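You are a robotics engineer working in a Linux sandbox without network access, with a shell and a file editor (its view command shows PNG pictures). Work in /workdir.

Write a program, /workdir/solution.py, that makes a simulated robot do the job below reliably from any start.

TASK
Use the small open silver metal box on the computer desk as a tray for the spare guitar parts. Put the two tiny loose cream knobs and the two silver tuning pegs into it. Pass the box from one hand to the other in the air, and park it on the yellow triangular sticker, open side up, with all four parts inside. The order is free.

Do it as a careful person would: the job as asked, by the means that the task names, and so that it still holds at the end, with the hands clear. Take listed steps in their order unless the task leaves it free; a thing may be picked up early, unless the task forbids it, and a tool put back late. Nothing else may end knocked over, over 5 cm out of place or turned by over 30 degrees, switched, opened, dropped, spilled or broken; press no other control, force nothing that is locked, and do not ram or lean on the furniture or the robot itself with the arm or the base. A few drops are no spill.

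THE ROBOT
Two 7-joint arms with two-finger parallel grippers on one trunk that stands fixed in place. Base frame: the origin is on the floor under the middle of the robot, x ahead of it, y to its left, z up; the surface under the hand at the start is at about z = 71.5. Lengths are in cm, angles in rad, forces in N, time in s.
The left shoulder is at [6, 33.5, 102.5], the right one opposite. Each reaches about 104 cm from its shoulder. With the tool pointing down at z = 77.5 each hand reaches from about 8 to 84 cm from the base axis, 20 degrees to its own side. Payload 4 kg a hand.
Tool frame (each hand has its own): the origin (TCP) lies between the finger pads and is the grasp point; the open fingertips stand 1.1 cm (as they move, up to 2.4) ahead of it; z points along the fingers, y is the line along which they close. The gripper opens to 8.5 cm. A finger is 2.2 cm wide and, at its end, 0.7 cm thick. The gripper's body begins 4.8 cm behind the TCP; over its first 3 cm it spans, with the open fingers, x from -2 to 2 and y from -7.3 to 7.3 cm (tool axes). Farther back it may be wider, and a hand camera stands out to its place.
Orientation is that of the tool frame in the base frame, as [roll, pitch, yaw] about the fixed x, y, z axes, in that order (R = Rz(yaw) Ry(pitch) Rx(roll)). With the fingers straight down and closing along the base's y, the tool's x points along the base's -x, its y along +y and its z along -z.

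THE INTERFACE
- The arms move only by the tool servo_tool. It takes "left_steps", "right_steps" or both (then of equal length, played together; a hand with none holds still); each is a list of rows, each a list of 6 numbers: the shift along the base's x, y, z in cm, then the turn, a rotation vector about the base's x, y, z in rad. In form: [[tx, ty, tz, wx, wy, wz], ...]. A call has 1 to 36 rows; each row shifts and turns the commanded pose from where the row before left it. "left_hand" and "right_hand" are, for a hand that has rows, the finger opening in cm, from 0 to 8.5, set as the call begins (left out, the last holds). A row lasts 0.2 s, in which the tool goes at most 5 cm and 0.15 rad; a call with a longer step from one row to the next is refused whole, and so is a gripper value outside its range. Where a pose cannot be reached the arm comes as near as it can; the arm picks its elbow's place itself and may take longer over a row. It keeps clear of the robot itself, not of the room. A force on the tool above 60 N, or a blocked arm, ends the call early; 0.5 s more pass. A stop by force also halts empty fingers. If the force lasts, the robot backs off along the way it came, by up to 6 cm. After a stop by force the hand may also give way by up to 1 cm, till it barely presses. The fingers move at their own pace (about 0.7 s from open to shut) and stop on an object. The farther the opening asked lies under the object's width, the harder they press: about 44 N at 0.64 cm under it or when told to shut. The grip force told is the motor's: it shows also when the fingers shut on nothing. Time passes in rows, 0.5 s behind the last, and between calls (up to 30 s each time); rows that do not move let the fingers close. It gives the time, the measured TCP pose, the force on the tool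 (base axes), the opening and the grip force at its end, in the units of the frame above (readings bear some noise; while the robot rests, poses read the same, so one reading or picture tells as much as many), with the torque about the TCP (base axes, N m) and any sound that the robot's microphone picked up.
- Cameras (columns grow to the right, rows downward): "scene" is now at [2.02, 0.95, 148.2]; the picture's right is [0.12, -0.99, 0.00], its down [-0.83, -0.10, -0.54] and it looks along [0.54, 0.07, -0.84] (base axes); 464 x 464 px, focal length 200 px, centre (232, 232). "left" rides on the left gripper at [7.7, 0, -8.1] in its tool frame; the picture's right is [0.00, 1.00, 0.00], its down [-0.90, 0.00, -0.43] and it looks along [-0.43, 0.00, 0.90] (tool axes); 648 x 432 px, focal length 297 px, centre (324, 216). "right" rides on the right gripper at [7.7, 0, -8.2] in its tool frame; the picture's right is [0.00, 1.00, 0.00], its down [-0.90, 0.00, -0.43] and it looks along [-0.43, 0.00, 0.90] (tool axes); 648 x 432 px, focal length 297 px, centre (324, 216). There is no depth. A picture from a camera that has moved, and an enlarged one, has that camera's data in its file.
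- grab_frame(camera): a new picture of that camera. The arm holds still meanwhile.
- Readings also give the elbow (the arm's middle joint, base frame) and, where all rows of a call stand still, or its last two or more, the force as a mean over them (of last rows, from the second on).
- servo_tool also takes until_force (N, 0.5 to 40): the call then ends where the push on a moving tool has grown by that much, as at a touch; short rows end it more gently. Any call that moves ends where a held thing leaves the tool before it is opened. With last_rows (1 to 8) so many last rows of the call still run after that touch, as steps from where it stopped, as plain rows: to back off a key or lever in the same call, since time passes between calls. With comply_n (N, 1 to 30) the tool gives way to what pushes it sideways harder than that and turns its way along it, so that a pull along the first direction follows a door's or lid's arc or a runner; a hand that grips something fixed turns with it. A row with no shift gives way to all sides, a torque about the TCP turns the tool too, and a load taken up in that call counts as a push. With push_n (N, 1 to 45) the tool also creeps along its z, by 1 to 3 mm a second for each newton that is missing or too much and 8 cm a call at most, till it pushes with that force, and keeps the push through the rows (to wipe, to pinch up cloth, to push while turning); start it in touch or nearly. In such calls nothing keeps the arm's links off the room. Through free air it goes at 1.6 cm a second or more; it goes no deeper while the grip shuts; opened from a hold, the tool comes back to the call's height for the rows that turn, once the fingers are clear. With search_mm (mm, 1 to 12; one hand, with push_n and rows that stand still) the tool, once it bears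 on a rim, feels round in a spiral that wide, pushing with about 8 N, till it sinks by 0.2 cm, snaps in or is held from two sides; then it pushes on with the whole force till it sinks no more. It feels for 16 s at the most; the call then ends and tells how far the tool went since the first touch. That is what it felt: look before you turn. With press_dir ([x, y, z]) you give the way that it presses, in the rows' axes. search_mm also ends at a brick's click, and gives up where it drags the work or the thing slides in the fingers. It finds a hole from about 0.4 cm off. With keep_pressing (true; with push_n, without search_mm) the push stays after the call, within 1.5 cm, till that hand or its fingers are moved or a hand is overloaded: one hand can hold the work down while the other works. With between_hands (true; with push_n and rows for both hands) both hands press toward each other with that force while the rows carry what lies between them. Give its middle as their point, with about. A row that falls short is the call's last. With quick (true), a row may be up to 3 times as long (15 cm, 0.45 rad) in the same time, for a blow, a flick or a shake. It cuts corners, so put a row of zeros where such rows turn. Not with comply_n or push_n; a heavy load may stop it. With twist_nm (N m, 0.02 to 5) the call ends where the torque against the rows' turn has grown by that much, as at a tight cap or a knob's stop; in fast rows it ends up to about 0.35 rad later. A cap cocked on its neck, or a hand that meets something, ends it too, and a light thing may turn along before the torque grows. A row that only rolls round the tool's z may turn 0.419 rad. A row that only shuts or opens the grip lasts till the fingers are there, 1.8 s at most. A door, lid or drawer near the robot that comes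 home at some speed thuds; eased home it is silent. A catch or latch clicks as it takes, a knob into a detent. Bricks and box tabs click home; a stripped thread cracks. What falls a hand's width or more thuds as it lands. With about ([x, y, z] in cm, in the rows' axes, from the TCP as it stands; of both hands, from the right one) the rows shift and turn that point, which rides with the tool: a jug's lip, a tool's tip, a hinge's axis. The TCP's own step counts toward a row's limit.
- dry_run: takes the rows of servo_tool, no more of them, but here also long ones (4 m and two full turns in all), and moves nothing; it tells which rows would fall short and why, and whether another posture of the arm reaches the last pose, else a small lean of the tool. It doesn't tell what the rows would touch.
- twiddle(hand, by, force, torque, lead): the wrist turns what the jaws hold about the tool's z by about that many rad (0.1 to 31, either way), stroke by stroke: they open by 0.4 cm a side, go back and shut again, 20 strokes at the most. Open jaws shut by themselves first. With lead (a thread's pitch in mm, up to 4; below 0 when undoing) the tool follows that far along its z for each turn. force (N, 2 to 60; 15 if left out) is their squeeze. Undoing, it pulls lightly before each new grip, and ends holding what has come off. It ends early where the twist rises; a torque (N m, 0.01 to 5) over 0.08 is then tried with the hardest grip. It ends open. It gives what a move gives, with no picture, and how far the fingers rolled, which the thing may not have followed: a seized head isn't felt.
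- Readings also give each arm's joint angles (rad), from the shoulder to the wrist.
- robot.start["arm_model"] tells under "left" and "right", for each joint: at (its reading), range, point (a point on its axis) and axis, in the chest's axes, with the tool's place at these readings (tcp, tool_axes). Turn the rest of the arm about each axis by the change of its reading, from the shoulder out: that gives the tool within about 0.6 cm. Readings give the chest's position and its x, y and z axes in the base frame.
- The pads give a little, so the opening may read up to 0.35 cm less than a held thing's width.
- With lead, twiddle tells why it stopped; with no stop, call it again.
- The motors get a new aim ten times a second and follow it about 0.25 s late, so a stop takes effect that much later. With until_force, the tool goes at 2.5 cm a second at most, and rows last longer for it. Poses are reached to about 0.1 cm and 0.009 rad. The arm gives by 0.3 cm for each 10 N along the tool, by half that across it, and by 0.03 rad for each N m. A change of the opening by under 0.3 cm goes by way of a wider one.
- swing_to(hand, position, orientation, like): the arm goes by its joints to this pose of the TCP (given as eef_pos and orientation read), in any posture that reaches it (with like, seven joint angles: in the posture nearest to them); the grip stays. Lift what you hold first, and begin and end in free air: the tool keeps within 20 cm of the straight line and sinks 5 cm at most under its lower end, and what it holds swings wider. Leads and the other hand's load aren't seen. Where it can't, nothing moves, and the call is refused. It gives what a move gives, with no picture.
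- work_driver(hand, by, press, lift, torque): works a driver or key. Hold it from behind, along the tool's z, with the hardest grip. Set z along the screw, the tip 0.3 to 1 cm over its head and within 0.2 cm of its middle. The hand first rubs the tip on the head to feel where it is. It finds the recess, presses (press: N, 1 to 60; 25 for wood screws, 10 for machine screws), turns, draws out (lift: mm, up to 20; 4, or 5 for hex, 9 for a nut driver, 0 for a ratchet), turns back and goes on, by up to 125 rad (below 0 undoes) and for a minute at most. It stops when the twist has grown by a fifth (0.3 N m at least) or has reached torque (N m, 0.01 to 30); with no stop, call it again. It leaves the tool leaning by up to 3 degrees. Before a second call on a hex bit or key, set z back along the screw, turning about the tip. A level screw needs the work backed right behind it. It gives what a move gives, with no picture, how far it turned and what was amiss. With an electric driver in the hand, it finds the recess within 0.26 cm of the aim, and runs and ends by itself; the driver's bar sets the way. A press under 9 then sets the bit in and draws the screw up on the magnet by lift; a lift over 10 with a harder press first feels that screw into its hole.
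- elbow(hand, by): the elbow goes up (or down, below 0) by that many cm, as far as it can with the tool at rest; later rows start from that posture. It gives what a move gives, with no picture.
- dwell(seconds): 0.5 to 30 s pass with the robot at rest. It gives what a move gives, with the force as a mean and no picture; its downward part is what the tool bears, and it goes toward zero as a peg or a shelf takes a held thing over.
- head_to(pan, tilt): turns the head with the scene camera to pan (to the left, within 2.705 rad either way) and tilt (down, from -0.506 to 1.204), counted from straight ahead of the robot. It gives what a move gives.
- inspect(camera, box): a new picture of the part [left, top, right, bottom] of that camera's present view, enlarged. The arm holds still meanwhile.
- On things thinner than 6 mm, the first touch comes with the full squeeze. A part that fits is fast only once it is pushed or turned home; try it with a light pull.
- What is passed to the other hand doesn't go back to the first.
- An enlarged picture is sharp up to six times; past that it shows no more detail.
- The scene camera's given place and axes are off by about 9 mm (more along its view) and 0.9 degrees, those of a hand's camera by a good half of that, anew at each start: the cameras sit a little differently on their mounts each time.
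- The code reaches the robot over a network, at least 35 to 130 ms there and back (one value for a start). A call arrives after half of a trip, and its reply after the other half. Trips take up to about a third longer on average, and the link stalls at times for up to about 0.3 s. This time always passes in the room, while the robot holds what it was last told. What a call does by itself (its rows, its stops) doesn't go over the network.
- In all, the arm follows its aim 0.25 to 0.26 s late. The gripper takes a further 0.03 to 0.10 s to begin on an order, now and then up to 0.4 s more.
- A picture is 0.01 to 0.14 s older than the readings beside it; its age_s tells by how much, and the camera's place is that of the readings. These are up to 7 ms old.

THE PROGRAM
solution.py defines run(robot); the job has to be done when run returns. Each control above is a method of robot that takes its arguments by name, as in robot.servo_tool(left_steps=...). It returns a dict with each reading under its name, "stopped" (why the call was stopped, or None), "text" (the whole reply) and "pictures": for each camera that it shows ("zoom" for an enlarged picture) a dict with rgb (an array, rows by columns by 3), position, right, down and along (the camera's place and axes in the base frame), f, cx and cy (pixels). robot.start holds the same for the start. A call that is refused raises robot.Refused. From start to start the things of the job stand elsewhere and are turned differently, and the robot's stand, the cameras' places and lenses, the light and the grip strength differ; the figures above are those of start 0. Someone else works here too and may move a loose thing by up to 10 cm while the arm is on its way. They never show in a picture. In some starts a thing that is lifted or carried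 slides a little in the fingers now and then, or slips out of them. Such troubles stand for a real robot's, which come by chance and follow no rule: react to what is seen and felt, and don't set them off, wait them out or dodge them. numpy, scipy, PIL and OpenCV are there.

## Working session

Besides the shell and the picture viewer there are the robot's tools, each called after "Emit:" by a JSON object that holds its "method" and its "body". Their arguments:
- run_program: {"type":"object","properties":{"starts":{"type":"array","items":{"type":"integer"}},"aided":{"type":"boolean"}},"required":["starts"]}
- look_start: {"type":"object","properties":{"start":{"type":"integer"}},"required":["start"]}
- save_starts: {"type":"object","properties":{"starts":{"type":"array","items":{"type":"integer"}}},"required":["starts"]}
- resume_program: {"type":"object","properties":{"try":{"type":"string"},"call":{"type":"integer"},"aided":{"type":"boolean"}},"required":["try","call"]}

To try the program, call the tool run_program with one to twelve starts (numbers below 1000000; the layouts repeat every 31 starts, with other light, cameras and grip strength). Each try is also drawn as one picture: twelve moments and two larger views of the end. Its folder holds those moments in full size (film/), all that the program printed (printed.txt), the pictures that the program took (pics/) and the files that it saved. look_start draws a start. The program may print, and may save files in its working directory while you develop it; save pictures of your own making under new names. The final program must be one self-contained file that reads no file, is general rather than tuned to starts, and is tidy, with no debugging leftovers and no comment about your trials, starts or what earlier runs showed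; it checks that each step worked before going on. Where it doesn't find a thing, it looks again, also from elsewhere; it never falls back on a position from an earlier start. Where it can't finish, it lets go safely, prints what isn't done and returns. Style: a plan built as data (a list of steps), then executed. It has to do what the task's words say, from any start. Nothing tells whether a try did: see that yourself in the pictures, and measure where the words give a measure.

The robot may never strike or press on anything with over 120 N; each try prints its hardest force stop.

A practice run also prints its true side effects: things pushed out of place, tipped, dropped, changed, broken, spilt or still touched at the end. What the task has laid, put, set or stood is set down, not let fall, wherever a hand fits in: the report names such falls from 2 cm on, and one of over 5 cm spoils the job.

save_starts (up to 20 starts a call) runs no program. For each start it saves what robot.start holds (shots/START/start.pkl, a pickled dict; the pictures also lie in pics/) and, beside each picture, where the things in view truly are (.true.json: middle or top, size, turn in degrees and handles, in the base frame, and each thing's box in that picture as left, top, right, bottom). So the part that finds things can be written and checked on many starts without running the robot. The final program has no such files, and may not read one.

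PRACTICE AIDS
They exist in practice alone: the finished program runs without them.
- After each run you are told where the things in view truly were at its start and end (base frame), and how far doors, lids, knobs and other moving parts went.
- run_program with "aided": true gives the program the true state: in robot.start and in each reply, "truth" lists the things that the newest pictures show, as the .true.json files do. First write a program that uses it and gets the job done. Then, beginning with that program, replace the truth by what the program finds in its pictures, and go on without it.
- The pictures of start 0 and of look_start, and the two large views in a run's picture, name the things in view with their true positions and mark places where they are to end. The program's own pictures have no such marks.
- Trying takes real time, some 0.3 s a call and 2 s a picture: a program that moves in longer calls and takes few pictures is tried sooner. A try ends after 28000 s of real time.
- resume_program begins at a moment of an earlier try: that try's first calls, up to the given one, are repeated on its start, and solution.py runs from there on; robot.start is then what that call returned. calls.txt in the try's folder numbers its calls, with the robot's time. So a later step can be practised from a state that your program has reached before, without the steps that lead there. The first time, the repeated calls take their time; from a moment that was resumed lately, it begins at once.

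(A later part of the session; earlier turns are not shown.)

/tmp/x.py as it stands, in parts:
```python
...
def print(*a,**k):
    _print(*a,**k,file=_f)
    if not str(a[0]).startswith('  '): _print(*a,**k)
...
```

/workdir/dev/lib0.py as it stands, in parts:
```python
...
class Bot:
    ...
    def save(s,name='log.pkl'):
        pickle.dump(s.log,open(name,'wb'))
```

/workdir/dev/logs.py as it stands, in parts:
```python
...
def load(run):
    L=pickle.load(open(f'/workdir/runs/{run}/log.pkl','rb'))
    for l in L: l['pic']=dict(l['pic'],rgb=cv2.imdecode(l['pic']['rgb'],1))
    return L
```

```bash
cd /workdir; cat > dev/ver.py <<'EOF'
import numpy as np,sys
def ver(D):
    for s,(box,yaw,st,parts) in D.items():
        a=np.radians(yaw); R=np.array([[np.cos(a),np.sin(a)],[-np.sin(a),np.cos(a)]])
        L=[np.r_[R@(np.array(p[:2])-box[:2]),p[2]-71.5] for p in parts]
        print(s,'box-sticker %.1f'%np.linalg.norm(np.array(box[:2])-st),'z',box[2],'max across %.1f along %.1f h %.1f'%tuple(np.abs(L).max(0)))
if __name__=='__main__': ver({
149:((41.4,33.3,73.4),152,(42.4,34.2),[(43.3,36.8,72.6),(42.2,34.8,72.9),(40.2,30.7,73.5),(41.6,32.9,73.5)]),
150:((48.7,33.2,73.4),-33,(50.1,33.2),[(50.8,36.4,72.9),(49.6,34.7,72.9),(46.7,30.2,73.5),(48.4,32.6,73.5)]),
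151:((42.3,35.2,73.4),-28,(43.4,35),[(44.2,39.3,72.6),(43.1,37,72.9),(40.7,32.4,73.5),(42.2,34.7,73.5)]),
152:((48.7,32.9,73.4),-33,(50.1,33.2),[(50.9,36.2,72.9),(49.8,34.5,72.9),(46.9,30.3,73.5),(48.3,32.3,73.5)]),
153:((47.9,33,73.4),-33,(49.1,33),[(49.9,36.5,72.9),(49,34.7,72.9),(45.9,30.2,73.5),(47.3,32.5,73.5)]),
154:((47.7,29.1,73.4),-33,(47.6,30.2),[(49.8,32,72.6),(48.5,29.9,72.9),(46,26.3,73.5),(47.3,28.3,73.5)]),
155:((47.8,34.8,73.4),-31,(47.9,33.6),[(49.9,38.4,72.9),(49,36.3,72.9),(45.9,32,73.5),(47.7,34.1,73.5)]),
156:((43.4,34.4,73.4),-29,(44.7,34.7),[(45.1,37.5,72.6),(44.1,35.8,72.9),(41.7,31.3,73.5),(43.2,33.8,73.5)]),
157:((53.9,33.5,73.4),124,(55.1,33.2),[(57.5,36.2,72.9),(55.3,34.6,72.9),(51.4,31.8,73.5),(53.2,33.2,73.5)]),
158:((39.5,34.4,73.4),-26,(40.4,33.7),[(41.3,37.9,72.9),(40.3,36,72.9),(38.1,31.1,73.5),(39.4,33.8,73.5)]),
159:((68.4,35.2,73.4),138,(67.3,35.5),[(70.9,37.7,72.9),(69.3,36.2,72.9),(66.4,32.8,73.5),(68.1,34.7,73.5)]),
160:((53.7,33.1,73.4),145,(55.1,33.2),[(56,36.4,72.9),(54.7,34.6,72.9),(51.8,30.4,73.5),(53.7,32.8,73.5)]),
})
EOF
python3 dev/ver.py; grep -n "BOX_LENGTH, \|BOX_LENGTH =" src/20_world.py | head -3; for s in 154 156 157; do echo $s; ls runs/030_start$s; ls runs/030_start$s/pics | tail -32 | tr '\n' ' '; tail -70 runs/030_start$s/calls.txt | tr '\n' ';'; echo; done
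```

```text
149 box-sticker 1.3 z 73.4 max across 0.4 along 4.0 h 2.0
150 box-sticker 1.4 z 73.4 max across 0.1 along 3.8 h 2.0
151 box-sticker 1.1 z 73.4 max across 0.2 along 4.5 h 2.0
152 box-sticker 1.4 z 73.4 max across 0.1 along 4.0 h 2.0
153 box-sticker 1.2 z 73.4 max across 0.2 along 4.0 h 2.0
154 box-sticker 1.1 z 73.4 max across 0.2 along 3.6 h 2.0
155 box-sticker 1.2 z 73.4 max across 0.3 along 4.2 h 2.0
156 box-sticker 1.3 z 73.4 max across 0.1 along 3.5 h 2.0
157 box-sticker 1.2 z 73.4 max across 0.2 along 4.5 h 2.0
158 box-sticker 1.1 z 73.4 max across 0.2 along 3.9 h 2.0
159 box-sticker 1.1 z 73.4 max across 0.2 along 3.5 h 2.0
160 box-sticker 1.4 z 73.4 max across 0.2 along 4.0 h 2.0
134:BOX_LENGTH, BOX_WIDTH, BOX_HEIGHT, WALL, FLOOR = 12.0, 6.6, 3.6, 0.25, 0.4
154
calls.txt
film
film.png
pics
printed.txt
solution.py
248_right.json 248_right.png 253_right.json 253_right.png 254_zoom.json 254_zoom.png 257_zoom.json 257_zoom.png 275_right.json 275_right.png 280_zoom.json 280_zoom.png 281_right.json 281_right.png 288_left.json 288_left.png 292_left.json 292_left.png 293_left.json 293_left.png 294_zoom.json 294_zoom.png 295_zoom.json 295_zoom.png 296_zoom.json 296_zoom.png 297_zoom.json 297_zoom.png 298_zoom.json 298_zoom.png 299_zoom.json 299_zoom.png 191 472.8 s inspect;192 473.0 s grab_frame;193 490.1 s swing_to;194 492.5 s swing_to;195 494.2 s swing_to;196 495.4 s servo_tool;197 495.5 s inspect;198 498.3 s servo_tool;199 500.5 s servo_tool;200 501.9 s servo_tool;201 503.3 s servo_tool;202 504.0 s servo_tool;203 505.4 s servo_tool;204 506.5 s servo_tool;205 510.7 s swing_to;206 515.6 s swing_to;207 518.4 s swing_to;208 525.0 s swing_to;209 531.5 s swing_to;210 534.7 s swing_to;211 536.3 s servo_tool;212 536.4 s grab_frame;213 545.3 s swing_to;214 547.5 s swing_to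;215 549.7 s swing_to;216 549.8 s grab_frame;217 549.9 s inspect;218 562.1 s servo_tool;219 565.4 s swing_to;220 565.5 s inspect;221 568.2 s servo_tool;222 570.6 s servo_tool;223 572.0 s servo_tool;224 573.0 s servo_tool;225 576.8 s swing_to;226 578.1 s swing_to;227 579.2 s swing_to;228 580.2 s swing_to;229 581.1 s swing_to;230 582.1 s swing_to;231 583.4 s swing_to;232 584.9 s swing_to;233 586.6 s swing_to;234 587.8 s swing_to;235 588.8 s swing_to;236 589.7 s swing_to;237 589.8 s grab_frame;238 591.1 s servo_tool;239 593.7 s servo_tool;240 594.9 s servo_tool;241 596.8 s servo_tool;242 596.9 s inspect;243 597.0 s grab_frame;244 603.9 s swing_to;245 606.9 s swing_to;246 609.0 s swing_to;247 614.4 s swing_to;248 616.0 s servo_tool;249 616.0 s grab_frame;250 622.6 s swing_to;251 628.9 s swing_to;252 630.1 s swing_to;253 630.2 s grab_frame;254 630.3 s grab_frame;255 631.0 s inspect;256 632.5 s inspect;257 634.1 s inspect;258 634.5 s inspect;259 635.0 s inspect;260 635.6 s inspect;
156
calls.txt
film
film.png
pics
printed.txt
solution.py
216_right.json 216_right.png 223_zoom.json 223_zoom.png 232_left.json 232_left.png 238_zoom.json 238_zoom.png 239_left.json 239_left.png 243_zoom.json 243_zoom.png 258_right.json 258_right.png 265_right.json 265_right.png 266_zoom.json 266_zoom.png 269_zoom.json 269_zoom.png 284_right.json 284_right.png 289_zoom.json 289_zoom.png 290_right.json 290_right.png 298_left.json 298_left.png 302_left.json 302_left.png 303_left.json 303_left.png 194 489.9 s swing_to;195 490.8 s swing_to;196 491.8 s swing_to;197 491.9 s grab_frame;198 493.0 s servo_tool;199 495.4 s servo_tool;200 496.5 s servo_tool;201 498.5 s servo_tool;202 498.5 s inspect;203 498.7 s grab_frame;204 513.3 s swing_to;205 515.6 s swing_to;206 516.7 s servo_tool;207 516.8 s inspect;208 519.3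 s servo_tool;209 521.5 s servo_tool;210 522.8 s servo_tool;211 524.0 s servo_tool;212 524.8 s servo_tool;213 525.9 s servo_tool;214 527.1 s servo_tool;215 530.9 s swing_to;216 533.6 s swing_to;217 538.0 s swing_to;218 543.9 s swing_to;219 544.9 s swing_to;220 546.5 s servo_tool;221 546.5 s grab_frame;222 552.6 s swing_to;223 555.0 s swing_to;224 558.2 s swing_to;225 559.8 s swing_to;226 560.7 s swing_to;227 560.7 s grab_frame;228 560.9 s inspect;229 566.7 s servo_tool;230 570.2 s swing_to;231 570.2 s inspect;232 573.0 s servo_tool;233 575.1 s servo_tool;234 576.7 s servo_tool;235 577.6 s servo_tool;236 578.8 s servo_tool;237 580.4 s swing_to;238 581.5 s swing_to;239 582.5 s swing_to;240 583.5 s swing_to;241 584.8 s swing_to;242 586.2 s swing_to;243 587.1 s swing_to;244 588.2 s swing_to;245 588.2 s grab_frame;246 589.6 s servo_tool;247 592.2 s servo_tool;248 593.3 s servo_tool;249 595.3 s servo_tool;250 595.3 s inspect;251 595.4 s grab_frame;252 600.4 s swing_to;253 603.8 s swing_to;254 606.1 s swing_to;255 608.9 s swing_to;256 614.2 s swing_to;257 615.7 s servo_tool;258 615.8 s grab_frame;259 622.5 s swing_to;260 628.7 s swing_to;261 629.9 s swing_to;262 630.0 s grab_frame;263 630.0 s grab_frame;
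157
calls.txt
film
film.png
pics
printed.txt
solution.py
211_zoom.json 211_zoom.png 228_right.json 228_right.png 232_right.json 232_right.png 233_zoom.json 233_zoom.png 241_zoom.json 241_zoom.png 259_left.json 259_left.png 264_zoom.json 264_zoom.png 265_left.json 265_left.png 268_left.json 268_left.png 272_left.json 272_left.png 273_left.json 273_left.png 274_zoom.json 274_zoom.png 275_zoom.json 275_zoom.png 276_zoom.json 276_zoom.png 277_zoom.json 277_zoom.png 278_zoom.json 278_zoom.png 171 431.0 s servo_tool;172 431.1 s inspect;173 431.2 s grab_frame;174 446.5 s swing_to;175 448.3 s swing_to;176 450.5 s swing_to;177 451.7 s servo_tool;178 451.8 s inspect;179 454.6 s servo_tool;180 456.8 s servo_tool;181 458.2 s servo_tool;182 459.5 s servo_tool;183 460.3 s servo_tool;184 461.5 s servo_tool;185 462.6 s servo_tool;186 466.3 s swing_to;187 468.1 s swing_to;188 470.9 s swing_to;189 474.5 s swing_to;190 481.6 s swing_to;191 487.8 s swing_to;192 488.9 s swing_to;193 490.4 s servo_tool;194 490.5 s grab_frame;195 497.1 s swing_to;196 503.5 s swing_to;197 503.6 s grab_frame;198 503.8 s inspect;199 514.8 s swing_to;200 518.3 s swing_to;201 524.7 s swing_to;202 526.4 s swing_to;203 528.5 s swing_to;204 530.4 s swing_to;205 530.4 s inspect;206 533.7 s servo_tool;207 536.1 s servo_tool;208 537.5 s servo_tool;209 538.6 s servo_tool;210 549.7 s swing_to;211 552.1 s swing_to;212 553.9 s swing_to;213 555.4 s swing_to;214 556.5 s swing_to;215 557.5 s swing_to;216 558.9 s swing_to;217 560.6 s swing_to;218 562.0 s swing_to;219 562.9 s swing_to;220 563.9 s swing_to;221 564.9 s swing_to;222 564.9 s grab_frame;223 566.5 s servo_tool;224 568.9 s servo_tool;225 570.0 s servo_tool;226 572.0 s servo_tool;227 572.1 s inspect;228 572.2 s grab_frame;229 578.7 s swing_to;230 580.3 s servo_tool;231 580.4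 s grab_frame;232 585.2 s swing_to;233 589.4 s swing_to;234 589.4 s grab_frame;235 589.5 s grab_frame;236 590.4 s inspect;237 590.9 s inspect;238 591.7 s inspect;239 592.2 s inspect;240 592.8 s inspect;
```

View /workdir/runs/030_start154/film.png

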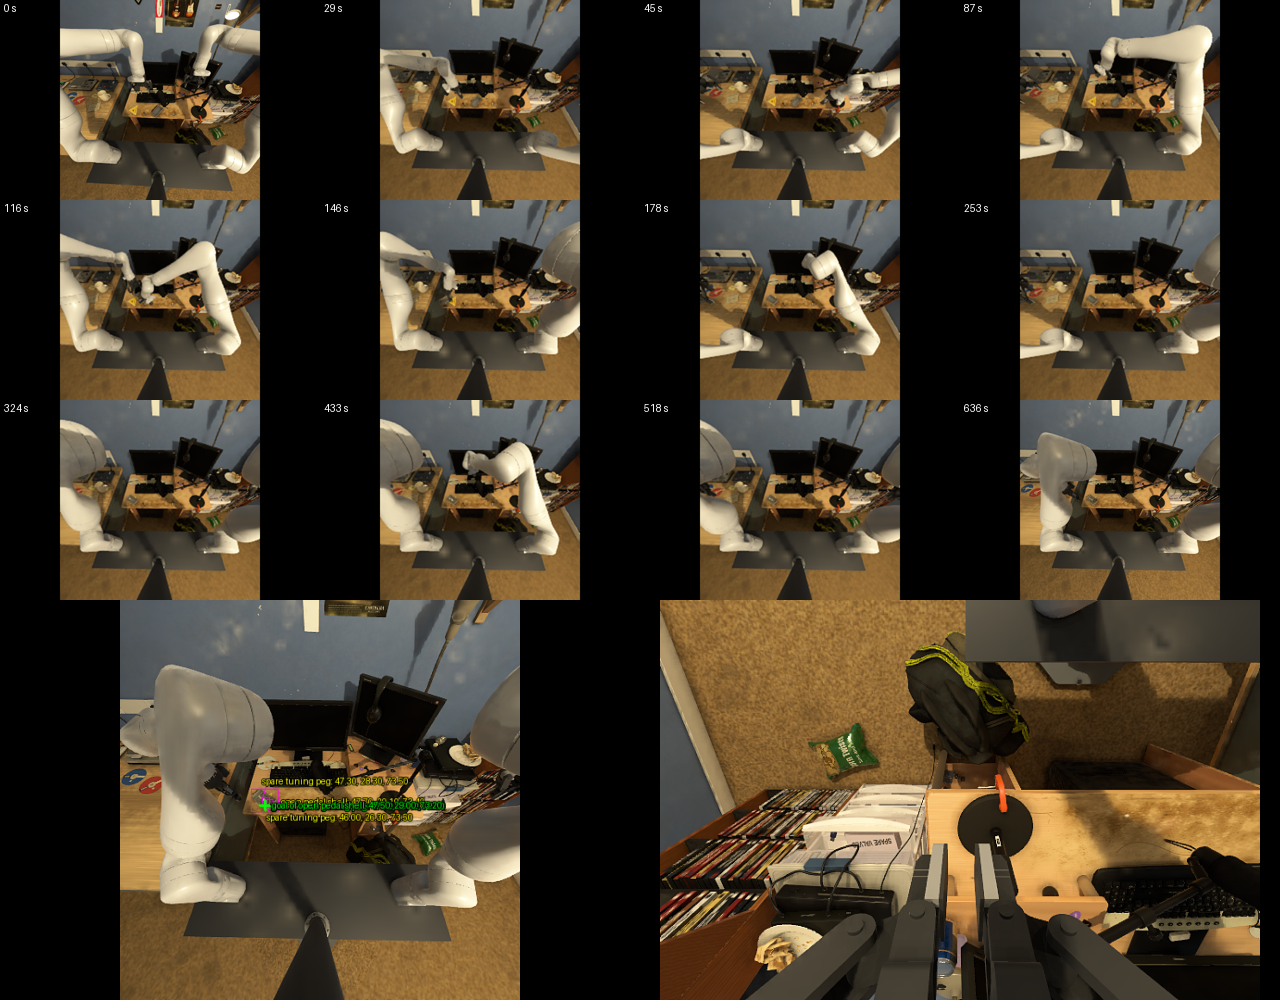

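```bash
cd /workdir; cat > /tmp/v.py <<'EOF'
import glob,json,numpy as np
from PIL import Image,ImageDraw
rows=[]
for s,calls in ((154,(197,217,220)),(156,(207,228,231)),(157,(178,198,205))):
    d=f'runs/030_start{s}'
    C=[l.split() for l in open(d+'/calls.txt')]
    ins=[int(c[0]) for c in C if c[-1]=='inspect']
    Z=sorted(glob.glob(d+'/pics/*_zoom.png'))
    print(s,len(ins),len(Z))
    row=[]
    for c in calls:
        f=Z[ins.index(c)]; j=json.load(open(f[:-4]+'.json')); im=Image.open(f).convert('RGB')
        if not rows and not row: print(j.keys())
        try:
            w,h=im.size; ray=np.array(j['along'])+np.array(j['right'])*(w/2-j['cx'])/j['f']+np.array(j['down'])*(h/2-j['cy'])/j['f']
            p=np.array(j['position']); q=p+ray*(72.6-p[2])/ray[2]; print(' ',c,f[-12:],q.round(1))
        except Exception as e: print(e,j)
        im=im.resize((320,320)); ImageDraw.Draw(im).text((3,3),f'{s} call {c}',fill=(0,255,0)); row.append(np.array(im))
    rows.append(np.hstack(row))
Image.fromarray(np.vstack(rows)).save('/tmp/pegs.png')
tiles=[]
B={149:(41.4,33.3),150:(48.7,33.2),151:(42.3,35.2),152:(48.7,32.9),153:(47.9,33),154:(47.7,29.1),155:(47.8,34.8),156:(43.4,34.4),157:(53.9,33.5),158:(39.5,34.4),159:(68.4,35.2),160:(53.7,33.1)}
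for s,b in B.items():
    f=sorted(glob.glob(f'runs/030_start{s}/pics/*_left.png')+glob.glob(f'runs/030_start{s}/pics/*_right.png'))[-1]; j=json.load(open(f[:-4]+'.json'))
    v=np.array([*b,73])-j['position']; z=v@j['along']; u,w=j['cx']+j['f']*(v@j['right'])/z,j['cy']+j['f']*(v@j['down'])/z; r=9.5*j['f']/z
    im=Image.open(f).convert('RGB').crop((u-r,w-r,u+r,w+r)).resize((300,300),Image.LANCZOS); ImageDraw.Draw(im).text((3,3),str(s),fill=(0,255,0)); tiles.append(np.array(im))
Image.fromarray(np.vstack([np.hstack(tiles[i:i+4]) for i in (0,4,8)])).save('/tmp/ends.png')
EOF
python3 /tmp/v.py
```

```text
154 19 19
dict_keys(['position', 'right', 'down', 'along', 'f', 'cx', 'cy', 'age_s'])
  197 232_zoom.png [ 44.6 -14.2  72.6]
  217 254_zoom.png [ 48.2 -21.9  72.6]
  220 257_zoom.png [ 48.2 -22.7  72.6]
156 15 15
  207 243_zoom.png [ 44.3 -11.4  72.6]
  228 266_zoom.png [47.9 -6.1 72.6]
  231 269_zoom.png [48.4 -6.8 72.6]
157 16 16
  178 211_zoom.png [ 49.3 -15.9  72.6]
  198 233_zoom.png [ 52.3 -20.1  72.6]
  205 241_zoom.png [ 52.1 -21.3  72.6]
```

View /tmp/pegs.png

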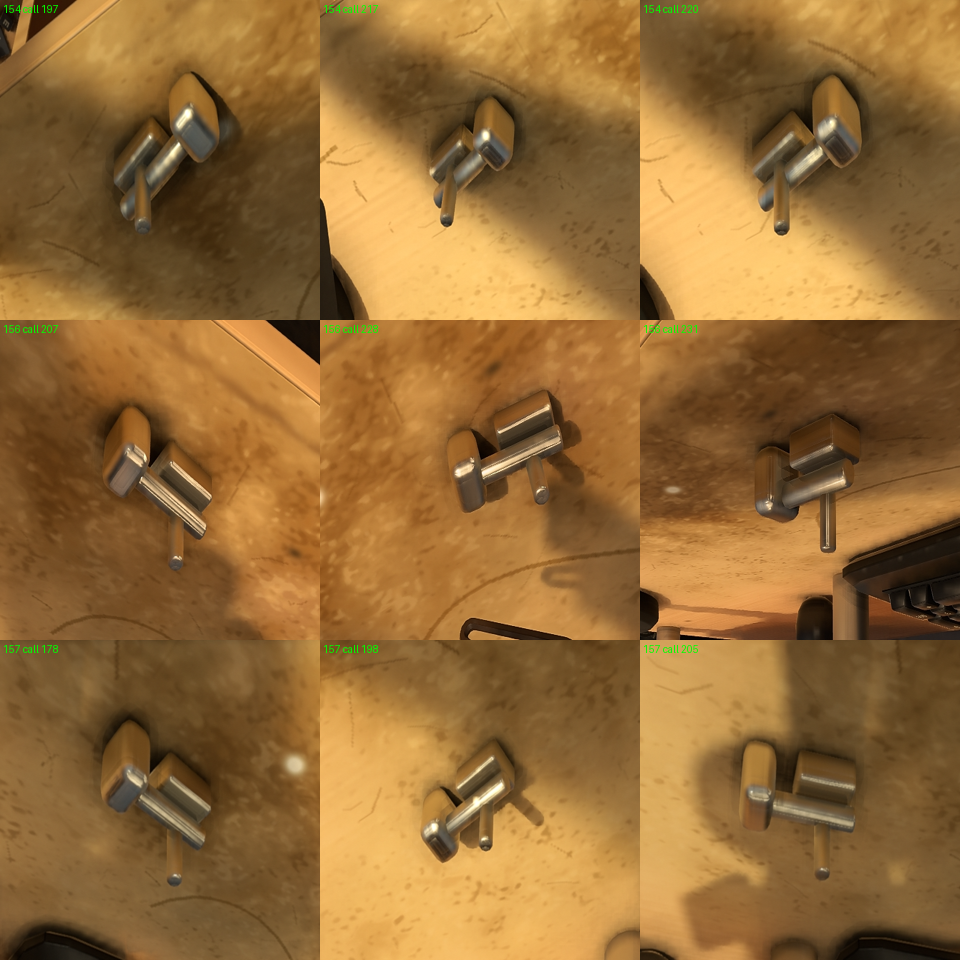

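View /tmp/ends.png

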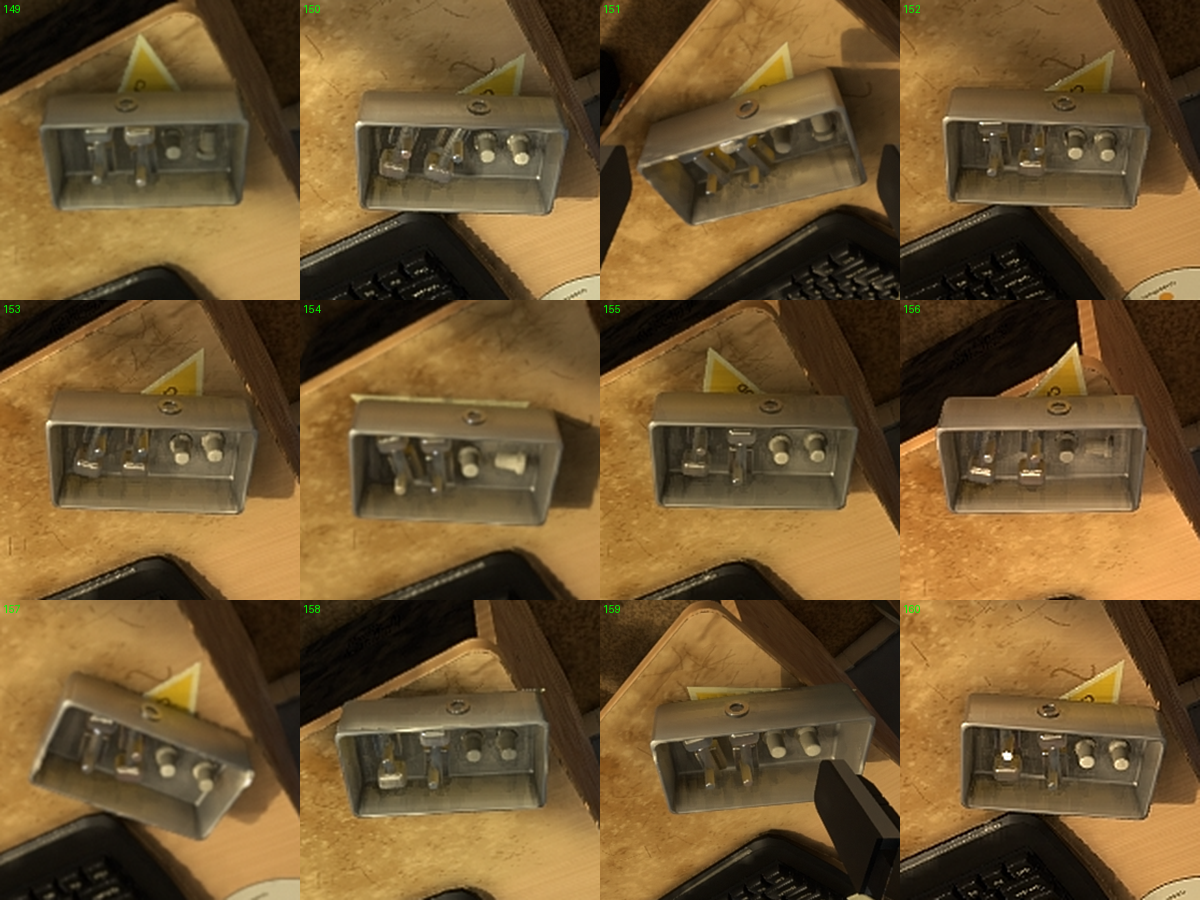

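```bash
cd /workdir; md5sum solution.py; grep -nE "open\(|truth|\.save|imwrite|pickle|np\.load|sleep|print\(" solution.py; echo ---; grep -niE "trial|debug|start [0-9]|earlier run|layout|todo|practice|tuned" solution.py; echo ---; grep -nE '#|"""' solution.py | sed -n '12,135p' | sed -E 's/^([0-9]+):\s*/\1 /' | cut -c1-135
```

```text
cfb5d2ec1db6523e08255131d2946a25  solution.py
2285:            print(f"trouble in '{step.name}': {trouble}")
2288:        print("not done:", step.name)
2290:        print("the box stands on the sticker with all four parts in it")
---
---
110 """How far a frame's z is from upright, in degrees."""
114 # ---------------------------------------------------------------- shapes
118 """A box, or an upright cylinder, swollen by `pad`."""
145 """Signed distances to a set of solids."""
169 """The least gap of balls (rows of x, y, z, radius) that ride on each of the frames."""
173 """Which of the points cannot be seen from the eye."""
186 # The furniture, in the desk frame. The monitor frame lies under the front of the square screen.
200 drum(22.5, -58.5, (0, 7), 1.6),                                     # riser leg
201 drum(26, -66, (0, 4), 3),                                           # what lies under the riser
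202 block((-5.5, -4.2), (8.5, 21), (RISER_TOP, 9.3)).within(MONITOR),   # pen
203 block((-0.2, 5), (-3, 33.3), (14.7, 45.2)).within(MONITOR),         # square screen
204 block((4.7, 8), (10.8, 18.9), (FOOT_TOP, 15)).within(MONITOR),      # its neck
205 block((-6, 8), (18, 26), (27.5, 46.5)).within(MONITOR),             # headphones
206 rod((-3.4, 22.3, 28), (-3.9, 22.5, 13), -0.7).within(MONITOR),      # their cord, which gives way
208 block((37.5, 44), (-54.5, -12), (0, 32.5)),                         # wide screen
209 drum(27.2, -90.5, (RISER_TOP, 19), 3.2),                            # can
210 drum(33, -87.5, (RISER_TOP, 15), 2.8),                              # cup
211 block((-3, 3.5), (-80, -77.5), (-6, 4)),                            # clamp
212 rod((8, -79.7, 0), (8, -79.7, 32), 1.7),                            # stand
213 rod((6.5, -79.7, 32.4), (9.5, -79.7, 32.4), 2.6),                   # hinge
214 rod((9, -79.7, 32.4), (9, -47.8, 16.5), 1.3),                       # boom
215 rod((9, -60.5, 23), (12, -59.7, 23.5), 1.2),                        # its thumb screw
216 rod((9, -47.5, 16.5), (8.4, -45.5, 11), 1.0),                       # microphone clip
217 rod((8.2, -42.6, 11.4), (8.2, -38.2, 27.9), 2.8),                   # microphone
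218 rod((8.3, -43.5, 9), (8.3, -46.5, 5.3), 0.4),                       # loop hanging from it
219 block((-120, 70), (9, 90), (-70, 7)),                               # bench on the left
220 block((8, 70), (15, 90), (7, 19)),                                  # things on it
221 block((3, 70), (-160, -96), (-70, 24)),                             # stack on the right
222 block((53, 70), (-160, 90), (-70, 150)),                            # wall
236 """The points (desk frame) set onto the highest surface over them on which a thing can lie."""
246 # The things of the job. Each frame lies under the thing's middle, with x along its length.
261 "peg": [block((-2.08, 0.1), (-0.78, 0.78), (0, 0.95), 0.12),    # body
262 block((1.0, 2.13), (-0.87, 0.87), (0, 1.73), 0.3),      # button
263 rod((-1.93, 0, 1.38), (1.0, 0, 1.38), 0.24),            # shaft
264 rod((-1.0, 0, 1.6), (-1.0, 0, 2.71), 0.28)],            # post
274 """The corners of a block, or points round both ends of a drum, without the swelling."""
283 views: list = field(default_factory=list)       # the pictures that show it where it now is
293 """Its solids, with a box taken as full."""
297 """Balls (rows of x, y, z, radius) that span the thing, in its own frame."""
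310 # ---------------------------------------------------------------- the hand and the arm
322 """How far the fingertips stand ahead of the TCP."""
327 """Both fingers with their links, as balls in the tool frame."""
347 """Kinematics of one arm, from the model that the robot tells."""
367 """Tool poses, and a point and the direction of each joint axis, for rows of joint angles."""
380 """The joint angles nearest to the given ones that reach the targets, and whether they do."""
392 """How far the joints are from their ends, the elbow from being stretched."""
401 """Joint angles that nearly reach tool poses, for a range of elbow places and both ways of the wrist."""
430 """The turns about z, y and z that give these axes."""
436 """Centres and radii of balls that cover the upper arm and the forearm."""
442 """The tool poses, and the gaps to the obstacles of the links and of balls that ride on the tool."""
451 """The arm and its hand as an obstacle to the other one."""
467 # ---------------------------------------------------------------- ways to hold things
471 """Where the pads meet a thing, in its frame. Without an axis they close across its z from any side."""
476 depth: float        # how far the pads' lowest corner goes below the point
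479 give: float = 0.4   # how much narrower the thing may turn out between the pads
482 """Whether fingers that have shut to this width hold the thing as planned."""
489 + [Grip((0, 0, 0.9), (0, 0, 1), 1.8, 3.4, 0.45)],               # both ends
490 "peg": [Grip((-1.0, 0, 2.45), None, 0.6, 2.6, 0.55),            # post
491 Grip((-1.1, 0, 0.7), (0, 1, 0), 1.6, 3.6, 0.45, 1.0),   # body
492 Grip((1.55, 0, 0.87), (0, 1, 0), 1.75, 3.6, 0.6, 1.2),  # button
494 Grip((0, 0, 0.75), (1, 0, 0), 4.3, 6.0, 0.5, 2.0)],     # both ends
500 ASKEW = Grip((0, 0, 0.85), None, 1.75, 3.0, 0.45, 12.0, (0, -0.3, 0.3), 0.9)    # the last resort for a lying knob
513 """The tool pose that puts the pads' lowest corner on a point."""
519 """How far the middle of the pads' level chord, `depth` over their lowest corner, lies ahead of that corner."""
525 """For each grip that suits the way the thing lies, its grasps from all sides. They lean with a leaning box.
528 """
556 """A cost that grows from 0 to 1 as a clearance shrinks from what is wanted to nothing."""
560 # ---------------------------------------------------------------- ways through the room
563 ROLLING = {"box": 0.5, "knob": 1.0, "peg": 0.5}     # how far a thing may go for each cm that it falls
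567 """Finds a way through joint space that keeps an arm clear, and what it carries low over clear ground."""
568 SWEEP = np.array([60, 70, 45, 50, 25, 33, 10.0])    # cm that the hand moves for a radian of each joint
579 """The postures to swing through."""
596 """Positive where the arm keeps its margin, which shrinks towards ends that are tighter themselves."""
605 """What each cm of a way costs at these postures."""
614 """What it costs that the load, should it slip, may roll off the desk or to where it is hard to get at."""
625 """Random postures that hold the load a little over clear ground between the ends, or before a step in it."""
642 """The cheapest free chain through a random web of low postures, or None. High strain counts the more."""
684 """Grows a tree of (joints, parent) towards a goal; tells whether it grew and whether it arrived."""
742 """Lets a path settle like an elastic band. Gives the toll and the postures of its last free stage, if any."""
778 """Fewer postures for the same way, between which the tool goes nearly straight and, with a load, not far."""
800 # ---------------------------------------------------------------- moving
804 """A held thing: its frame and what was up as it lay, both in tool axes, and its width in the fingers."""
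813 """A box is to be carried upright, however it lay."""
824 """The postures from which an arm can follow a chain of straight moves, and where each one ends."""
836 """The best first posture when coming from `joints`, with an eye on the routes that follow."""
844 STRAY = 12.0        # how far a thing may go when it is moved or falls
849 """The robot, what it holds, what it knows to stand around it, and its collision-free moves."""
856 self.doubt = 0.0        # how far the furniture may be from where it is believed to be
858 self.contents = []      # the parts in the box, in its frame; they are not among the things
859 self.lost = []          # things as they were last believed to be, before they went missing
860 self.fallen = []        # the kinds of those that slipped and have not been looked for
882 # What is in the way.
888 """The things in the hands, at their present places."""
895 """The things that lie about. A missing box may be anywhere round its last place, or on the whole desk."""
931 """The hand with its load. A small part and the fingertips round it may go nearer to things than the rest."""
940 """The postures from which straight moves through these poses keep the arm's links clear."""
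960 # Moves.
976 """A straight move. With `touch` (N) it ends at a contact and tells whether there was one."""
989 """A straight move that ends at a lasting contact; tells how far short of the target it ended."""
1004 """A move by the joints. If it is refused, it is made in halves, and the shortest piece as a guarded line."""
1021 """Takes the arm to a posture round everything that is known; with a load, slowly and low over clear ground."""
1029 """Takes a hand straight up, as far towards a height over the desk as there is room."""
1041 """Takes an empty hand out of the way, to the robot's own side."""
1048 # ---------------------------------------------------------------- choosing poses
1050 STANDOFF = 8.0      # how far before a thing the hand stops for a last look
1051 HOVER = 5.0         # how high over its place a thing is brought before it is lowered
1053 RELEASE = 0.7       # how much the fingers open inside the box
1060 way_in: np.ndarray      # poses from the standoff to the grasp
1071 """The balls, with more of them in between."""
1077 """Picks, from many candidates, the poses that leave the most room and that the arms can reach."""
1081 self.takes = []     # each grip of the box with its grasps, in the box's frame
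1088 """The grasps at which the hand touches nothing, best first. Unless it scoops, it can come straight in."""
1122 """The way in along the fingers, and a way out: a little up where there is room, else from under things."""
1143 """A way in on which the fingers tip up as they go under something, and the same way out."""
1162 """The best pick for which `sequel(hand, load)` finds routes that go on from it, or None."""
1192 """The routes, cost and tool pose for setting a load down on a spot, pointing at the right shoulder."""
1213 """The same for a free place on the desk's front strip, clear of the sticker and in reach of both hands."""
1223 """The grasps of a held box, in its frame, that leave room for the hand that holds it, best first."""
1234 """The giver's routes, the cost and the taker's grasp for a pass in the air over the free desk."""
1272 """The routes, cost and tool pose for setting a part down in the box: on its floor, else on what it holds."""
1281 """Tool poses that hold a part at a height over the box's floor, tipped within a range, and their costs.
1284 """
1307 """The best of those poses at which the part and the fingers fit between the walls and the contents."""
1341 # ---------------------------------------------------------------- pictures
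```

Emit:
{"method": "run_program", "body": {"starts": [161,162,163,164,165,166,167,168,169,170,171,172]}}

```text
start 161: the program ran to its end; ended at 435 s after 203 calls; force stops 0; side effects: none; picture: runs/031_start161/film.png
truly, at the start (base frame, cm): spare guitar knob middle [65.3, -34.4, 82.3], turned -90.0 degrees; open pedal shell middle [41.4, 3.3, 73.3], turned 150.0 degrees; spare guitar knob middle [64.8, -36.1, 82.3], turned -90.0 degrees; spare tuning peg middle [41.9, 26.7, 73.0], turned -107.0 degrees; spare tuning peg middle [44.0, -14.1, 73.0], turned 125.0 degrees; triangle sticker middle [50.1, 33.2, 71.5], turned -90.0 degrees; microphone boom middle [44.1, -23.3, 95.0], turned to -0.0 degrees (shut 0.0, open 40.0); wireless microphone middle [43.2, -0.4, 91.1], turned -90.0 degrees; square monitor screen middle [71.4, -32.3, 100.8], turned to -0.1 degrees (shut -2.0, open 15.0); headphones middle [75.2, -27.2, 108.7], turned -126.0 degrees; space key middle [56.4, 14.5, 73.5], slid to -0.0 (shut 0.0, open 0.3); letter v key middle [58.1, 16.6, 73.7], slid to -0.0 (shut 0.0, open 0.3); letter c key middle [58.0, 18.4, 73.7], slid to -0.0 (shut 0.0, open 0.3); letter b key middle [58.2, 14.8, 73.7], slid to -0.0 (shut 0.0, open 0.3); alt key middle [56.1, 21.3, 73.6], slid to -0.0 (shut 0.0, open 0.3); letter x key middle [57.9, 20.2, 73.7], slid to -0.0 (shut 0.0, open 0.3)
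truly, at the end (base frame, cm): spare guitar knob middle [51.5, 35.8, 72.9], turned 29.0 degrees; open pedal shell middle [48.6, 33.0, 73.4], turned -43.0 degrees; spare guitar knob middle [49.6, 34.0, 72.9], turned 3.0 degrees; spare tuning peg middle [46.7, 30.6, 73.5], turned 146.0 degrees; spare tuning peg middle [48.4, 32.6, 73.5], turned -32.0 degrees; triangle sticker middle [50.1, 33.2, 71.5], turned -90.0 degrees; control key middle [55.9, 25.9, 73.6], slid to -0.0 (shut 0.0, open 0.3); mug middle [53.0, 60.0, 80.7], turned -90.0 degrees; function key middle [56.0, 23.6, 73.6], slid to -0.0 (shut 0.0, open 0.3); shift key middle [57.8, 25.0, 73.7], slid to -0.0 (shut 0.0, open 0.3); caps lock key middle [59.6, 25.5, 73.8], slid to -0.0 (shut 0.0, open 0.3); alt key middle [56.1, 21.3, 73.6], slid to -0.0 (shut 0.0, open 0.3); letter z key middle [57.9, 22.1, 73.7], slid to -0.0 (shut 0.0, open 0.3); tab key middle [61.4, 25.8, 74.0], slid to -0.0 (shut 0.0, open 0.3); letter a key middle [59.7, 23.0, 73.8], slid to -0.0 (shut 0.0, open 0.3); letter x key middle [57.9, 20.2, 73.7], slid to -0.0 (shut 0.0, open 0.3)
truly, parts that move: microphone boom turns from 0 (shut) to 40 (open) degrees: -0 at the start, -0 to -0 on the way, -0 at the end; square monitor screen turns from -2 (shut) to 15 (open) degrees: -0.1 at the start, -0.1 to -0.1 on the way, -0.1 at the end; space key slides from 0 (shut) to 3 (open) mm: -0 at the start, -0 to -0 on the way, -0 at the end; letter v key slides from 0 (shut) to 3 (open) mm: -0 at the start, -0 to -0 on the way, -0 at the end; letter c key slides from 0 (shut) to 3 (open) mm: -0 at the start, -0 to -0 on the way, -0 at the end; letter b key slides from 0 (shut) to 3 (open) mm: -0 at the start, -0 to -0 on the way, -0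 at the end; alt key slides from 0 (shut) to 3 (open) mm: -0 at the start, -0 to -0 on the way, -0 at the end; letter x key slides from 0 (shut) to 3 (open) mm: -0 at the start, -0 to -0 on the way, -0 at the end
the box stands on the sticker with all four parts in it

start 162: the program ran to its end; ended at 552 s after 239 calls; force stops 0; side effects: none; picture: runs/031_start162/film.png
truly, at the start (base frame, cm): spare guitar knob middle [70.3, -34.4, 82.3], turned -90.0 degrees; open pedal shell middle [46.3, 1.9, 73.3], turned 98.0 degrees; spare guitar knob middle [69.8, -36.1, 82.3], turned -90.0 degrees; spare tuning peg middle [44.3, 18.7, 73.0], turned 14.0 degrees; spare tuning peg middle [45.2, -6.8, 73.0], turned 153.0 degrees; triangle sticker middle [55.1, 33.2, 71.5], turned -90.0 degrees; microphone boom middle [49.1, -23.3, 95.0], turned to -0.0 degrees (shut 0.0, open 40.0); wireless microphone middle [48.2, -0.4, 91.1], turned -90.0 degrees; guitar pick middle [64.7, -23.0, 80.1], turned 10.0 degrees; square monitor screen middle [76.4, -32.3, 100.8], turned to -0.1 degrees (shut -2.0, open 15.0); microphone stand middle [48.0, -39.7, 88.7], turned -90.0 degrees; guitar pick middle [67.1, -20.1, 80.1], turned -70.0 degrees; pen cap middle [68.7, -31.8, 80.4], turned -36.0 degrees; guitar pick middle [63.5, -39.8, 80.1], turned -20.0 degrees; headphones middle [80.2, -27.2, 108.7], turned -126.0 degrees; ballpoint pen middle [71.5, -28.0, 80.4], turned -36.0 degrees
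truly, at the end (base frame, cm): spare guitar knob middle [55.9, 36.3, 72.9], turned 33.0 degrees; open pedal shell middle [53.6, 33.0, 73.4], turned 144.0 degrees; spare guitar knob middle [54.8, 34.5, 72.9], turned 6.0 degrees; spare tuning peg middle [51.9, 30.5, 73.5], turned 162.0 degrees; spare tuning peg middle [53.3, 32.6, 73.5], turned 144.0 degrees; triangle sticker middle [55.1, 33.2, 71.5], turned -90.0 degrees; microphone boom middle [49.1, -23.3, 95.0], turned to -0.0 degrees (shut 0.0, open 40.0); microphone stand middle [48.0, -39.7, 88.7], turned -90.0 degrees
truly, parts that move: microphone boom turns from 0 (shut) to 40 (open) degrees: -0 at the start, -0 to -0 on the way, -0 at the end; square monitor screen turns from -2 (shut) to 15 (open) degrees: -0.1 at the start, -0.1 to -0.1 on the way, -0.1 at the end; square monitor power button slides from 0 (shut) to 2 (open) mm: -0 at the start, -0 to -0 on the way, -0 at the end; space key slides from 0 (shut) to 3 (open) mm: -0 at the start, -0 to -0 on the way, -0 at the end; alt key slides from 0 (shut) to 3 (open) mm: -0 at the start, -0 to -0 on the way, -0 at the end; function key slides from 0 (shut) to 3 (open) mm: -0 at the start, -0 to -0 on the way, -0 at the end; control key slides from 0 (shut) to 3 (open) mm: -0 at the start, -0 to -0 on the way, -0 at the end; shift key slides from 0 (shut) to 3 (open) mm: -0 at the start, -0 to -0 on the way, -0 at the end
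trouble in 'put the second peg into the box': the peg slipped out of the left hand
the box stands on the sticker with all four parts in it

start 163: the program ran to its end; ended at 576 s after 253 calls; force stops 0; side effects: none; picture: runs/031_start163/film.png
truly, at the start (base frame, cm): spare guitar knob middle [65.3, -29.4, 82.3], turned -90.0 degrees; open pedal shell middle [40.2, 3.6, 73.3], turned 8.0 degrees; spare guitar knob middle [64.8, -31.0, 82.3], turned -90.0 degrees; spare tuning peg middle [42.9, 17.7, 73.0], turned -88.0 degrees; spare tuning peg middle [45.0, -13.3, 73.0], turned 38.0 degrees; triangle sticker middle [50.1, 38.2, 71.5], turned -90.0 degrees; microphone boom middle [44.1, -18.3, 95.0], turned to -0.0 degrees (shut 0.0, open 40.0); wireless microphone middle [43.2, 4.6, 91.1], turned -90.0 degrees; square monitor screen middle [71.4, -27.3, 100.8], turned to -0.1 degrees (shut -2.0, open 15.0); headphones middle [75.3, -22.1, 108.7], turned -126.0 degrees; guitar pick middle [59.7, -18.0, 80.1], turned 10.0 degrees; guitar pick middle [62.1, -15.1, 80.1], turned -70.0 degrees; square monitor power button middle [61.4, -38.3, 87.1], slid to -0.0 (shut 0.0, open 0.2); pen cap middle [63.7, -26.7, 80.4], turned -36.0 degrees; ballpoint pen middle [66.5, -23.0, 80.4], turned -36.0 degrees; guitar pick middle [58.5, -34.8, 80.1], turned -20.0 degrees
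truly, at the end (base frame, cm): spare guitar knob middle [49.6, 38.8, 72.9], turned 0.0 degrees; open pedal shell middle [48.8, 38.1, 73.4], turned 139.0 degrees; spare guitar knob middle [51.0, 40.7, 72.9], turned -3.0 degrees; spare tuning peg middle [46.4, 35.6, 73.5], turned -47.0 degrees; spare tuning peg middle [48.2, 37.4, 73.5], turned 136.0 degrees; triangle sticker middle [50.1, 38.2, 71.5], turned -90.0 degrees; control key middle [55.9, 30.9, 73.6], slid to -0.0 (shut 0.0, open 0.3); mug middle [53.0, 65.0, 80.7], turned -90.0 degrees; function key middle [56.0, 28.6, 73.6], slid to -0.0 (shut 0.0, open 0.3); shift key middle [57.8, 30.0, 73.7], slid to -0.0 (shut 0.0, open 0.3); caps lock key middle [59.6, 30.5, 73.8], slid to -0.0 (shut 0.0, open 0.3); alt key middle [56.1, 26.3, 73.6], slid to -0.0 (shut 0.0, open 0.3); letter z key middle [57.9, 27.1, 73.7], slid to -0.0 (shut 0.0, open 0.3); tab key middle [61.4, 30.8, 74.0], slid to -0.0 (shut 0.0, open 0.3); letter a key middle [59.7, 28.0, 73.8], slid to -0.0 (shut 0.0, open 0.3); letter x key middle [57.9, 25.3, 73.7], slid to -0.0 (shut 0.0, open 0.3)
truly, parts that move: microphone boom turns from 0 (shut) to 40 (open) degrees: -0 at the start, -0 to -0 on the way, -0 at the end; square monitor screen turns from -2 (shut) to 15 (open) degrees: -0.1 at the start, -0.1 to -0.1 on the way, -0.1 at the end; square monitor power button slides from 0 (shut) to 2 (open) mm: -0 at the start, -0 to -0 on the way, -0 at the end; lamp neck turns from -5 (shut) to 12 (open) degrees: 0 at the start, 0 to 0 on the way, 0 at the end; second alt key slides from 0 (shut) to 3 (open) mm: -0 at the start, -0 to -0 on the way, -0 at the end; system key slides from 0 (shut) to 3 (open) mm: -0 at the start, -0 to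 -0 on the way, -0 at the end; space key slides from 0 (shut) to 3 (open) mm: -0 at the start, -0 to -0 on the way, -0 at the end; menu key slides from 0 (shut) to 3 (open) mm: -0 at the start, -0 to -0 on the way, -0 at the end
trouble in 'put the first knob into the box': the right hand shut to 0.03 cm at the knob
trouble in 'put the second peg into the box': the peg slipped out of the left hand
the box stands on the sticker with all four parts in it

start 164: the program ran to its end; ended at 728 s after 321 calls; force stops 0; side effects: none; picture: runs/031_start164/film.png
truly, at the start (base frame, cm): spare guitar knob middle [65.3, -29.4, 82.3], turned -90.0 degrees; open pedal shell middle [43.7, 20.3, 73.3], turned 41.0 degrees; spare guitar knob middle [64.8, -31.1, 82.3], turned -90.0 degrees; spare tuning peg middle [39.6, 9.6, 73.0], turned -136.0 degrees; spare tuning peg middle [42.8, -4.2, 73.0], turned -113.0 degrees; triangle sticker middle [40.4, 37.9, 71.5], turned -104.0 degrees; wireless microphone middle [43.2, 4.6, 91.1], turned -90.0 degrees; soda can middle [62.2, -45.5, 85.1], turned -95.0 degrees; square monitor power button middle [61.4, -38.4, 87.1], slid to -0.0 (shut 0.0, open 0.2); aerial receiver power button middle [64.4, -68.4, 75.3], slid to -0.0 (shut 0.0, open 0.2); space key middle [56.4, 19.5, 73.5], slid to -0.0 (shut 0.0, open 0.3); alt key middle [56.1, 26.3, 73.6], slid to -0.0 (shut 0.0, open 0.3); letter b key middle [58.2, 19.8, 73.7], slid to -0.0 (shut 0.0, open 0.3); letter v key middle [58.1, 21.6, 73.7], slid to -0.0 (shut 0.0, open 0.3); letter n key middle [58.2, 18.0, 73.7], slid to -0.0 (shut 0.0, open 0.3); microphone stand middle [43.0, -34.7, 88.7], turned -90.0 degrees
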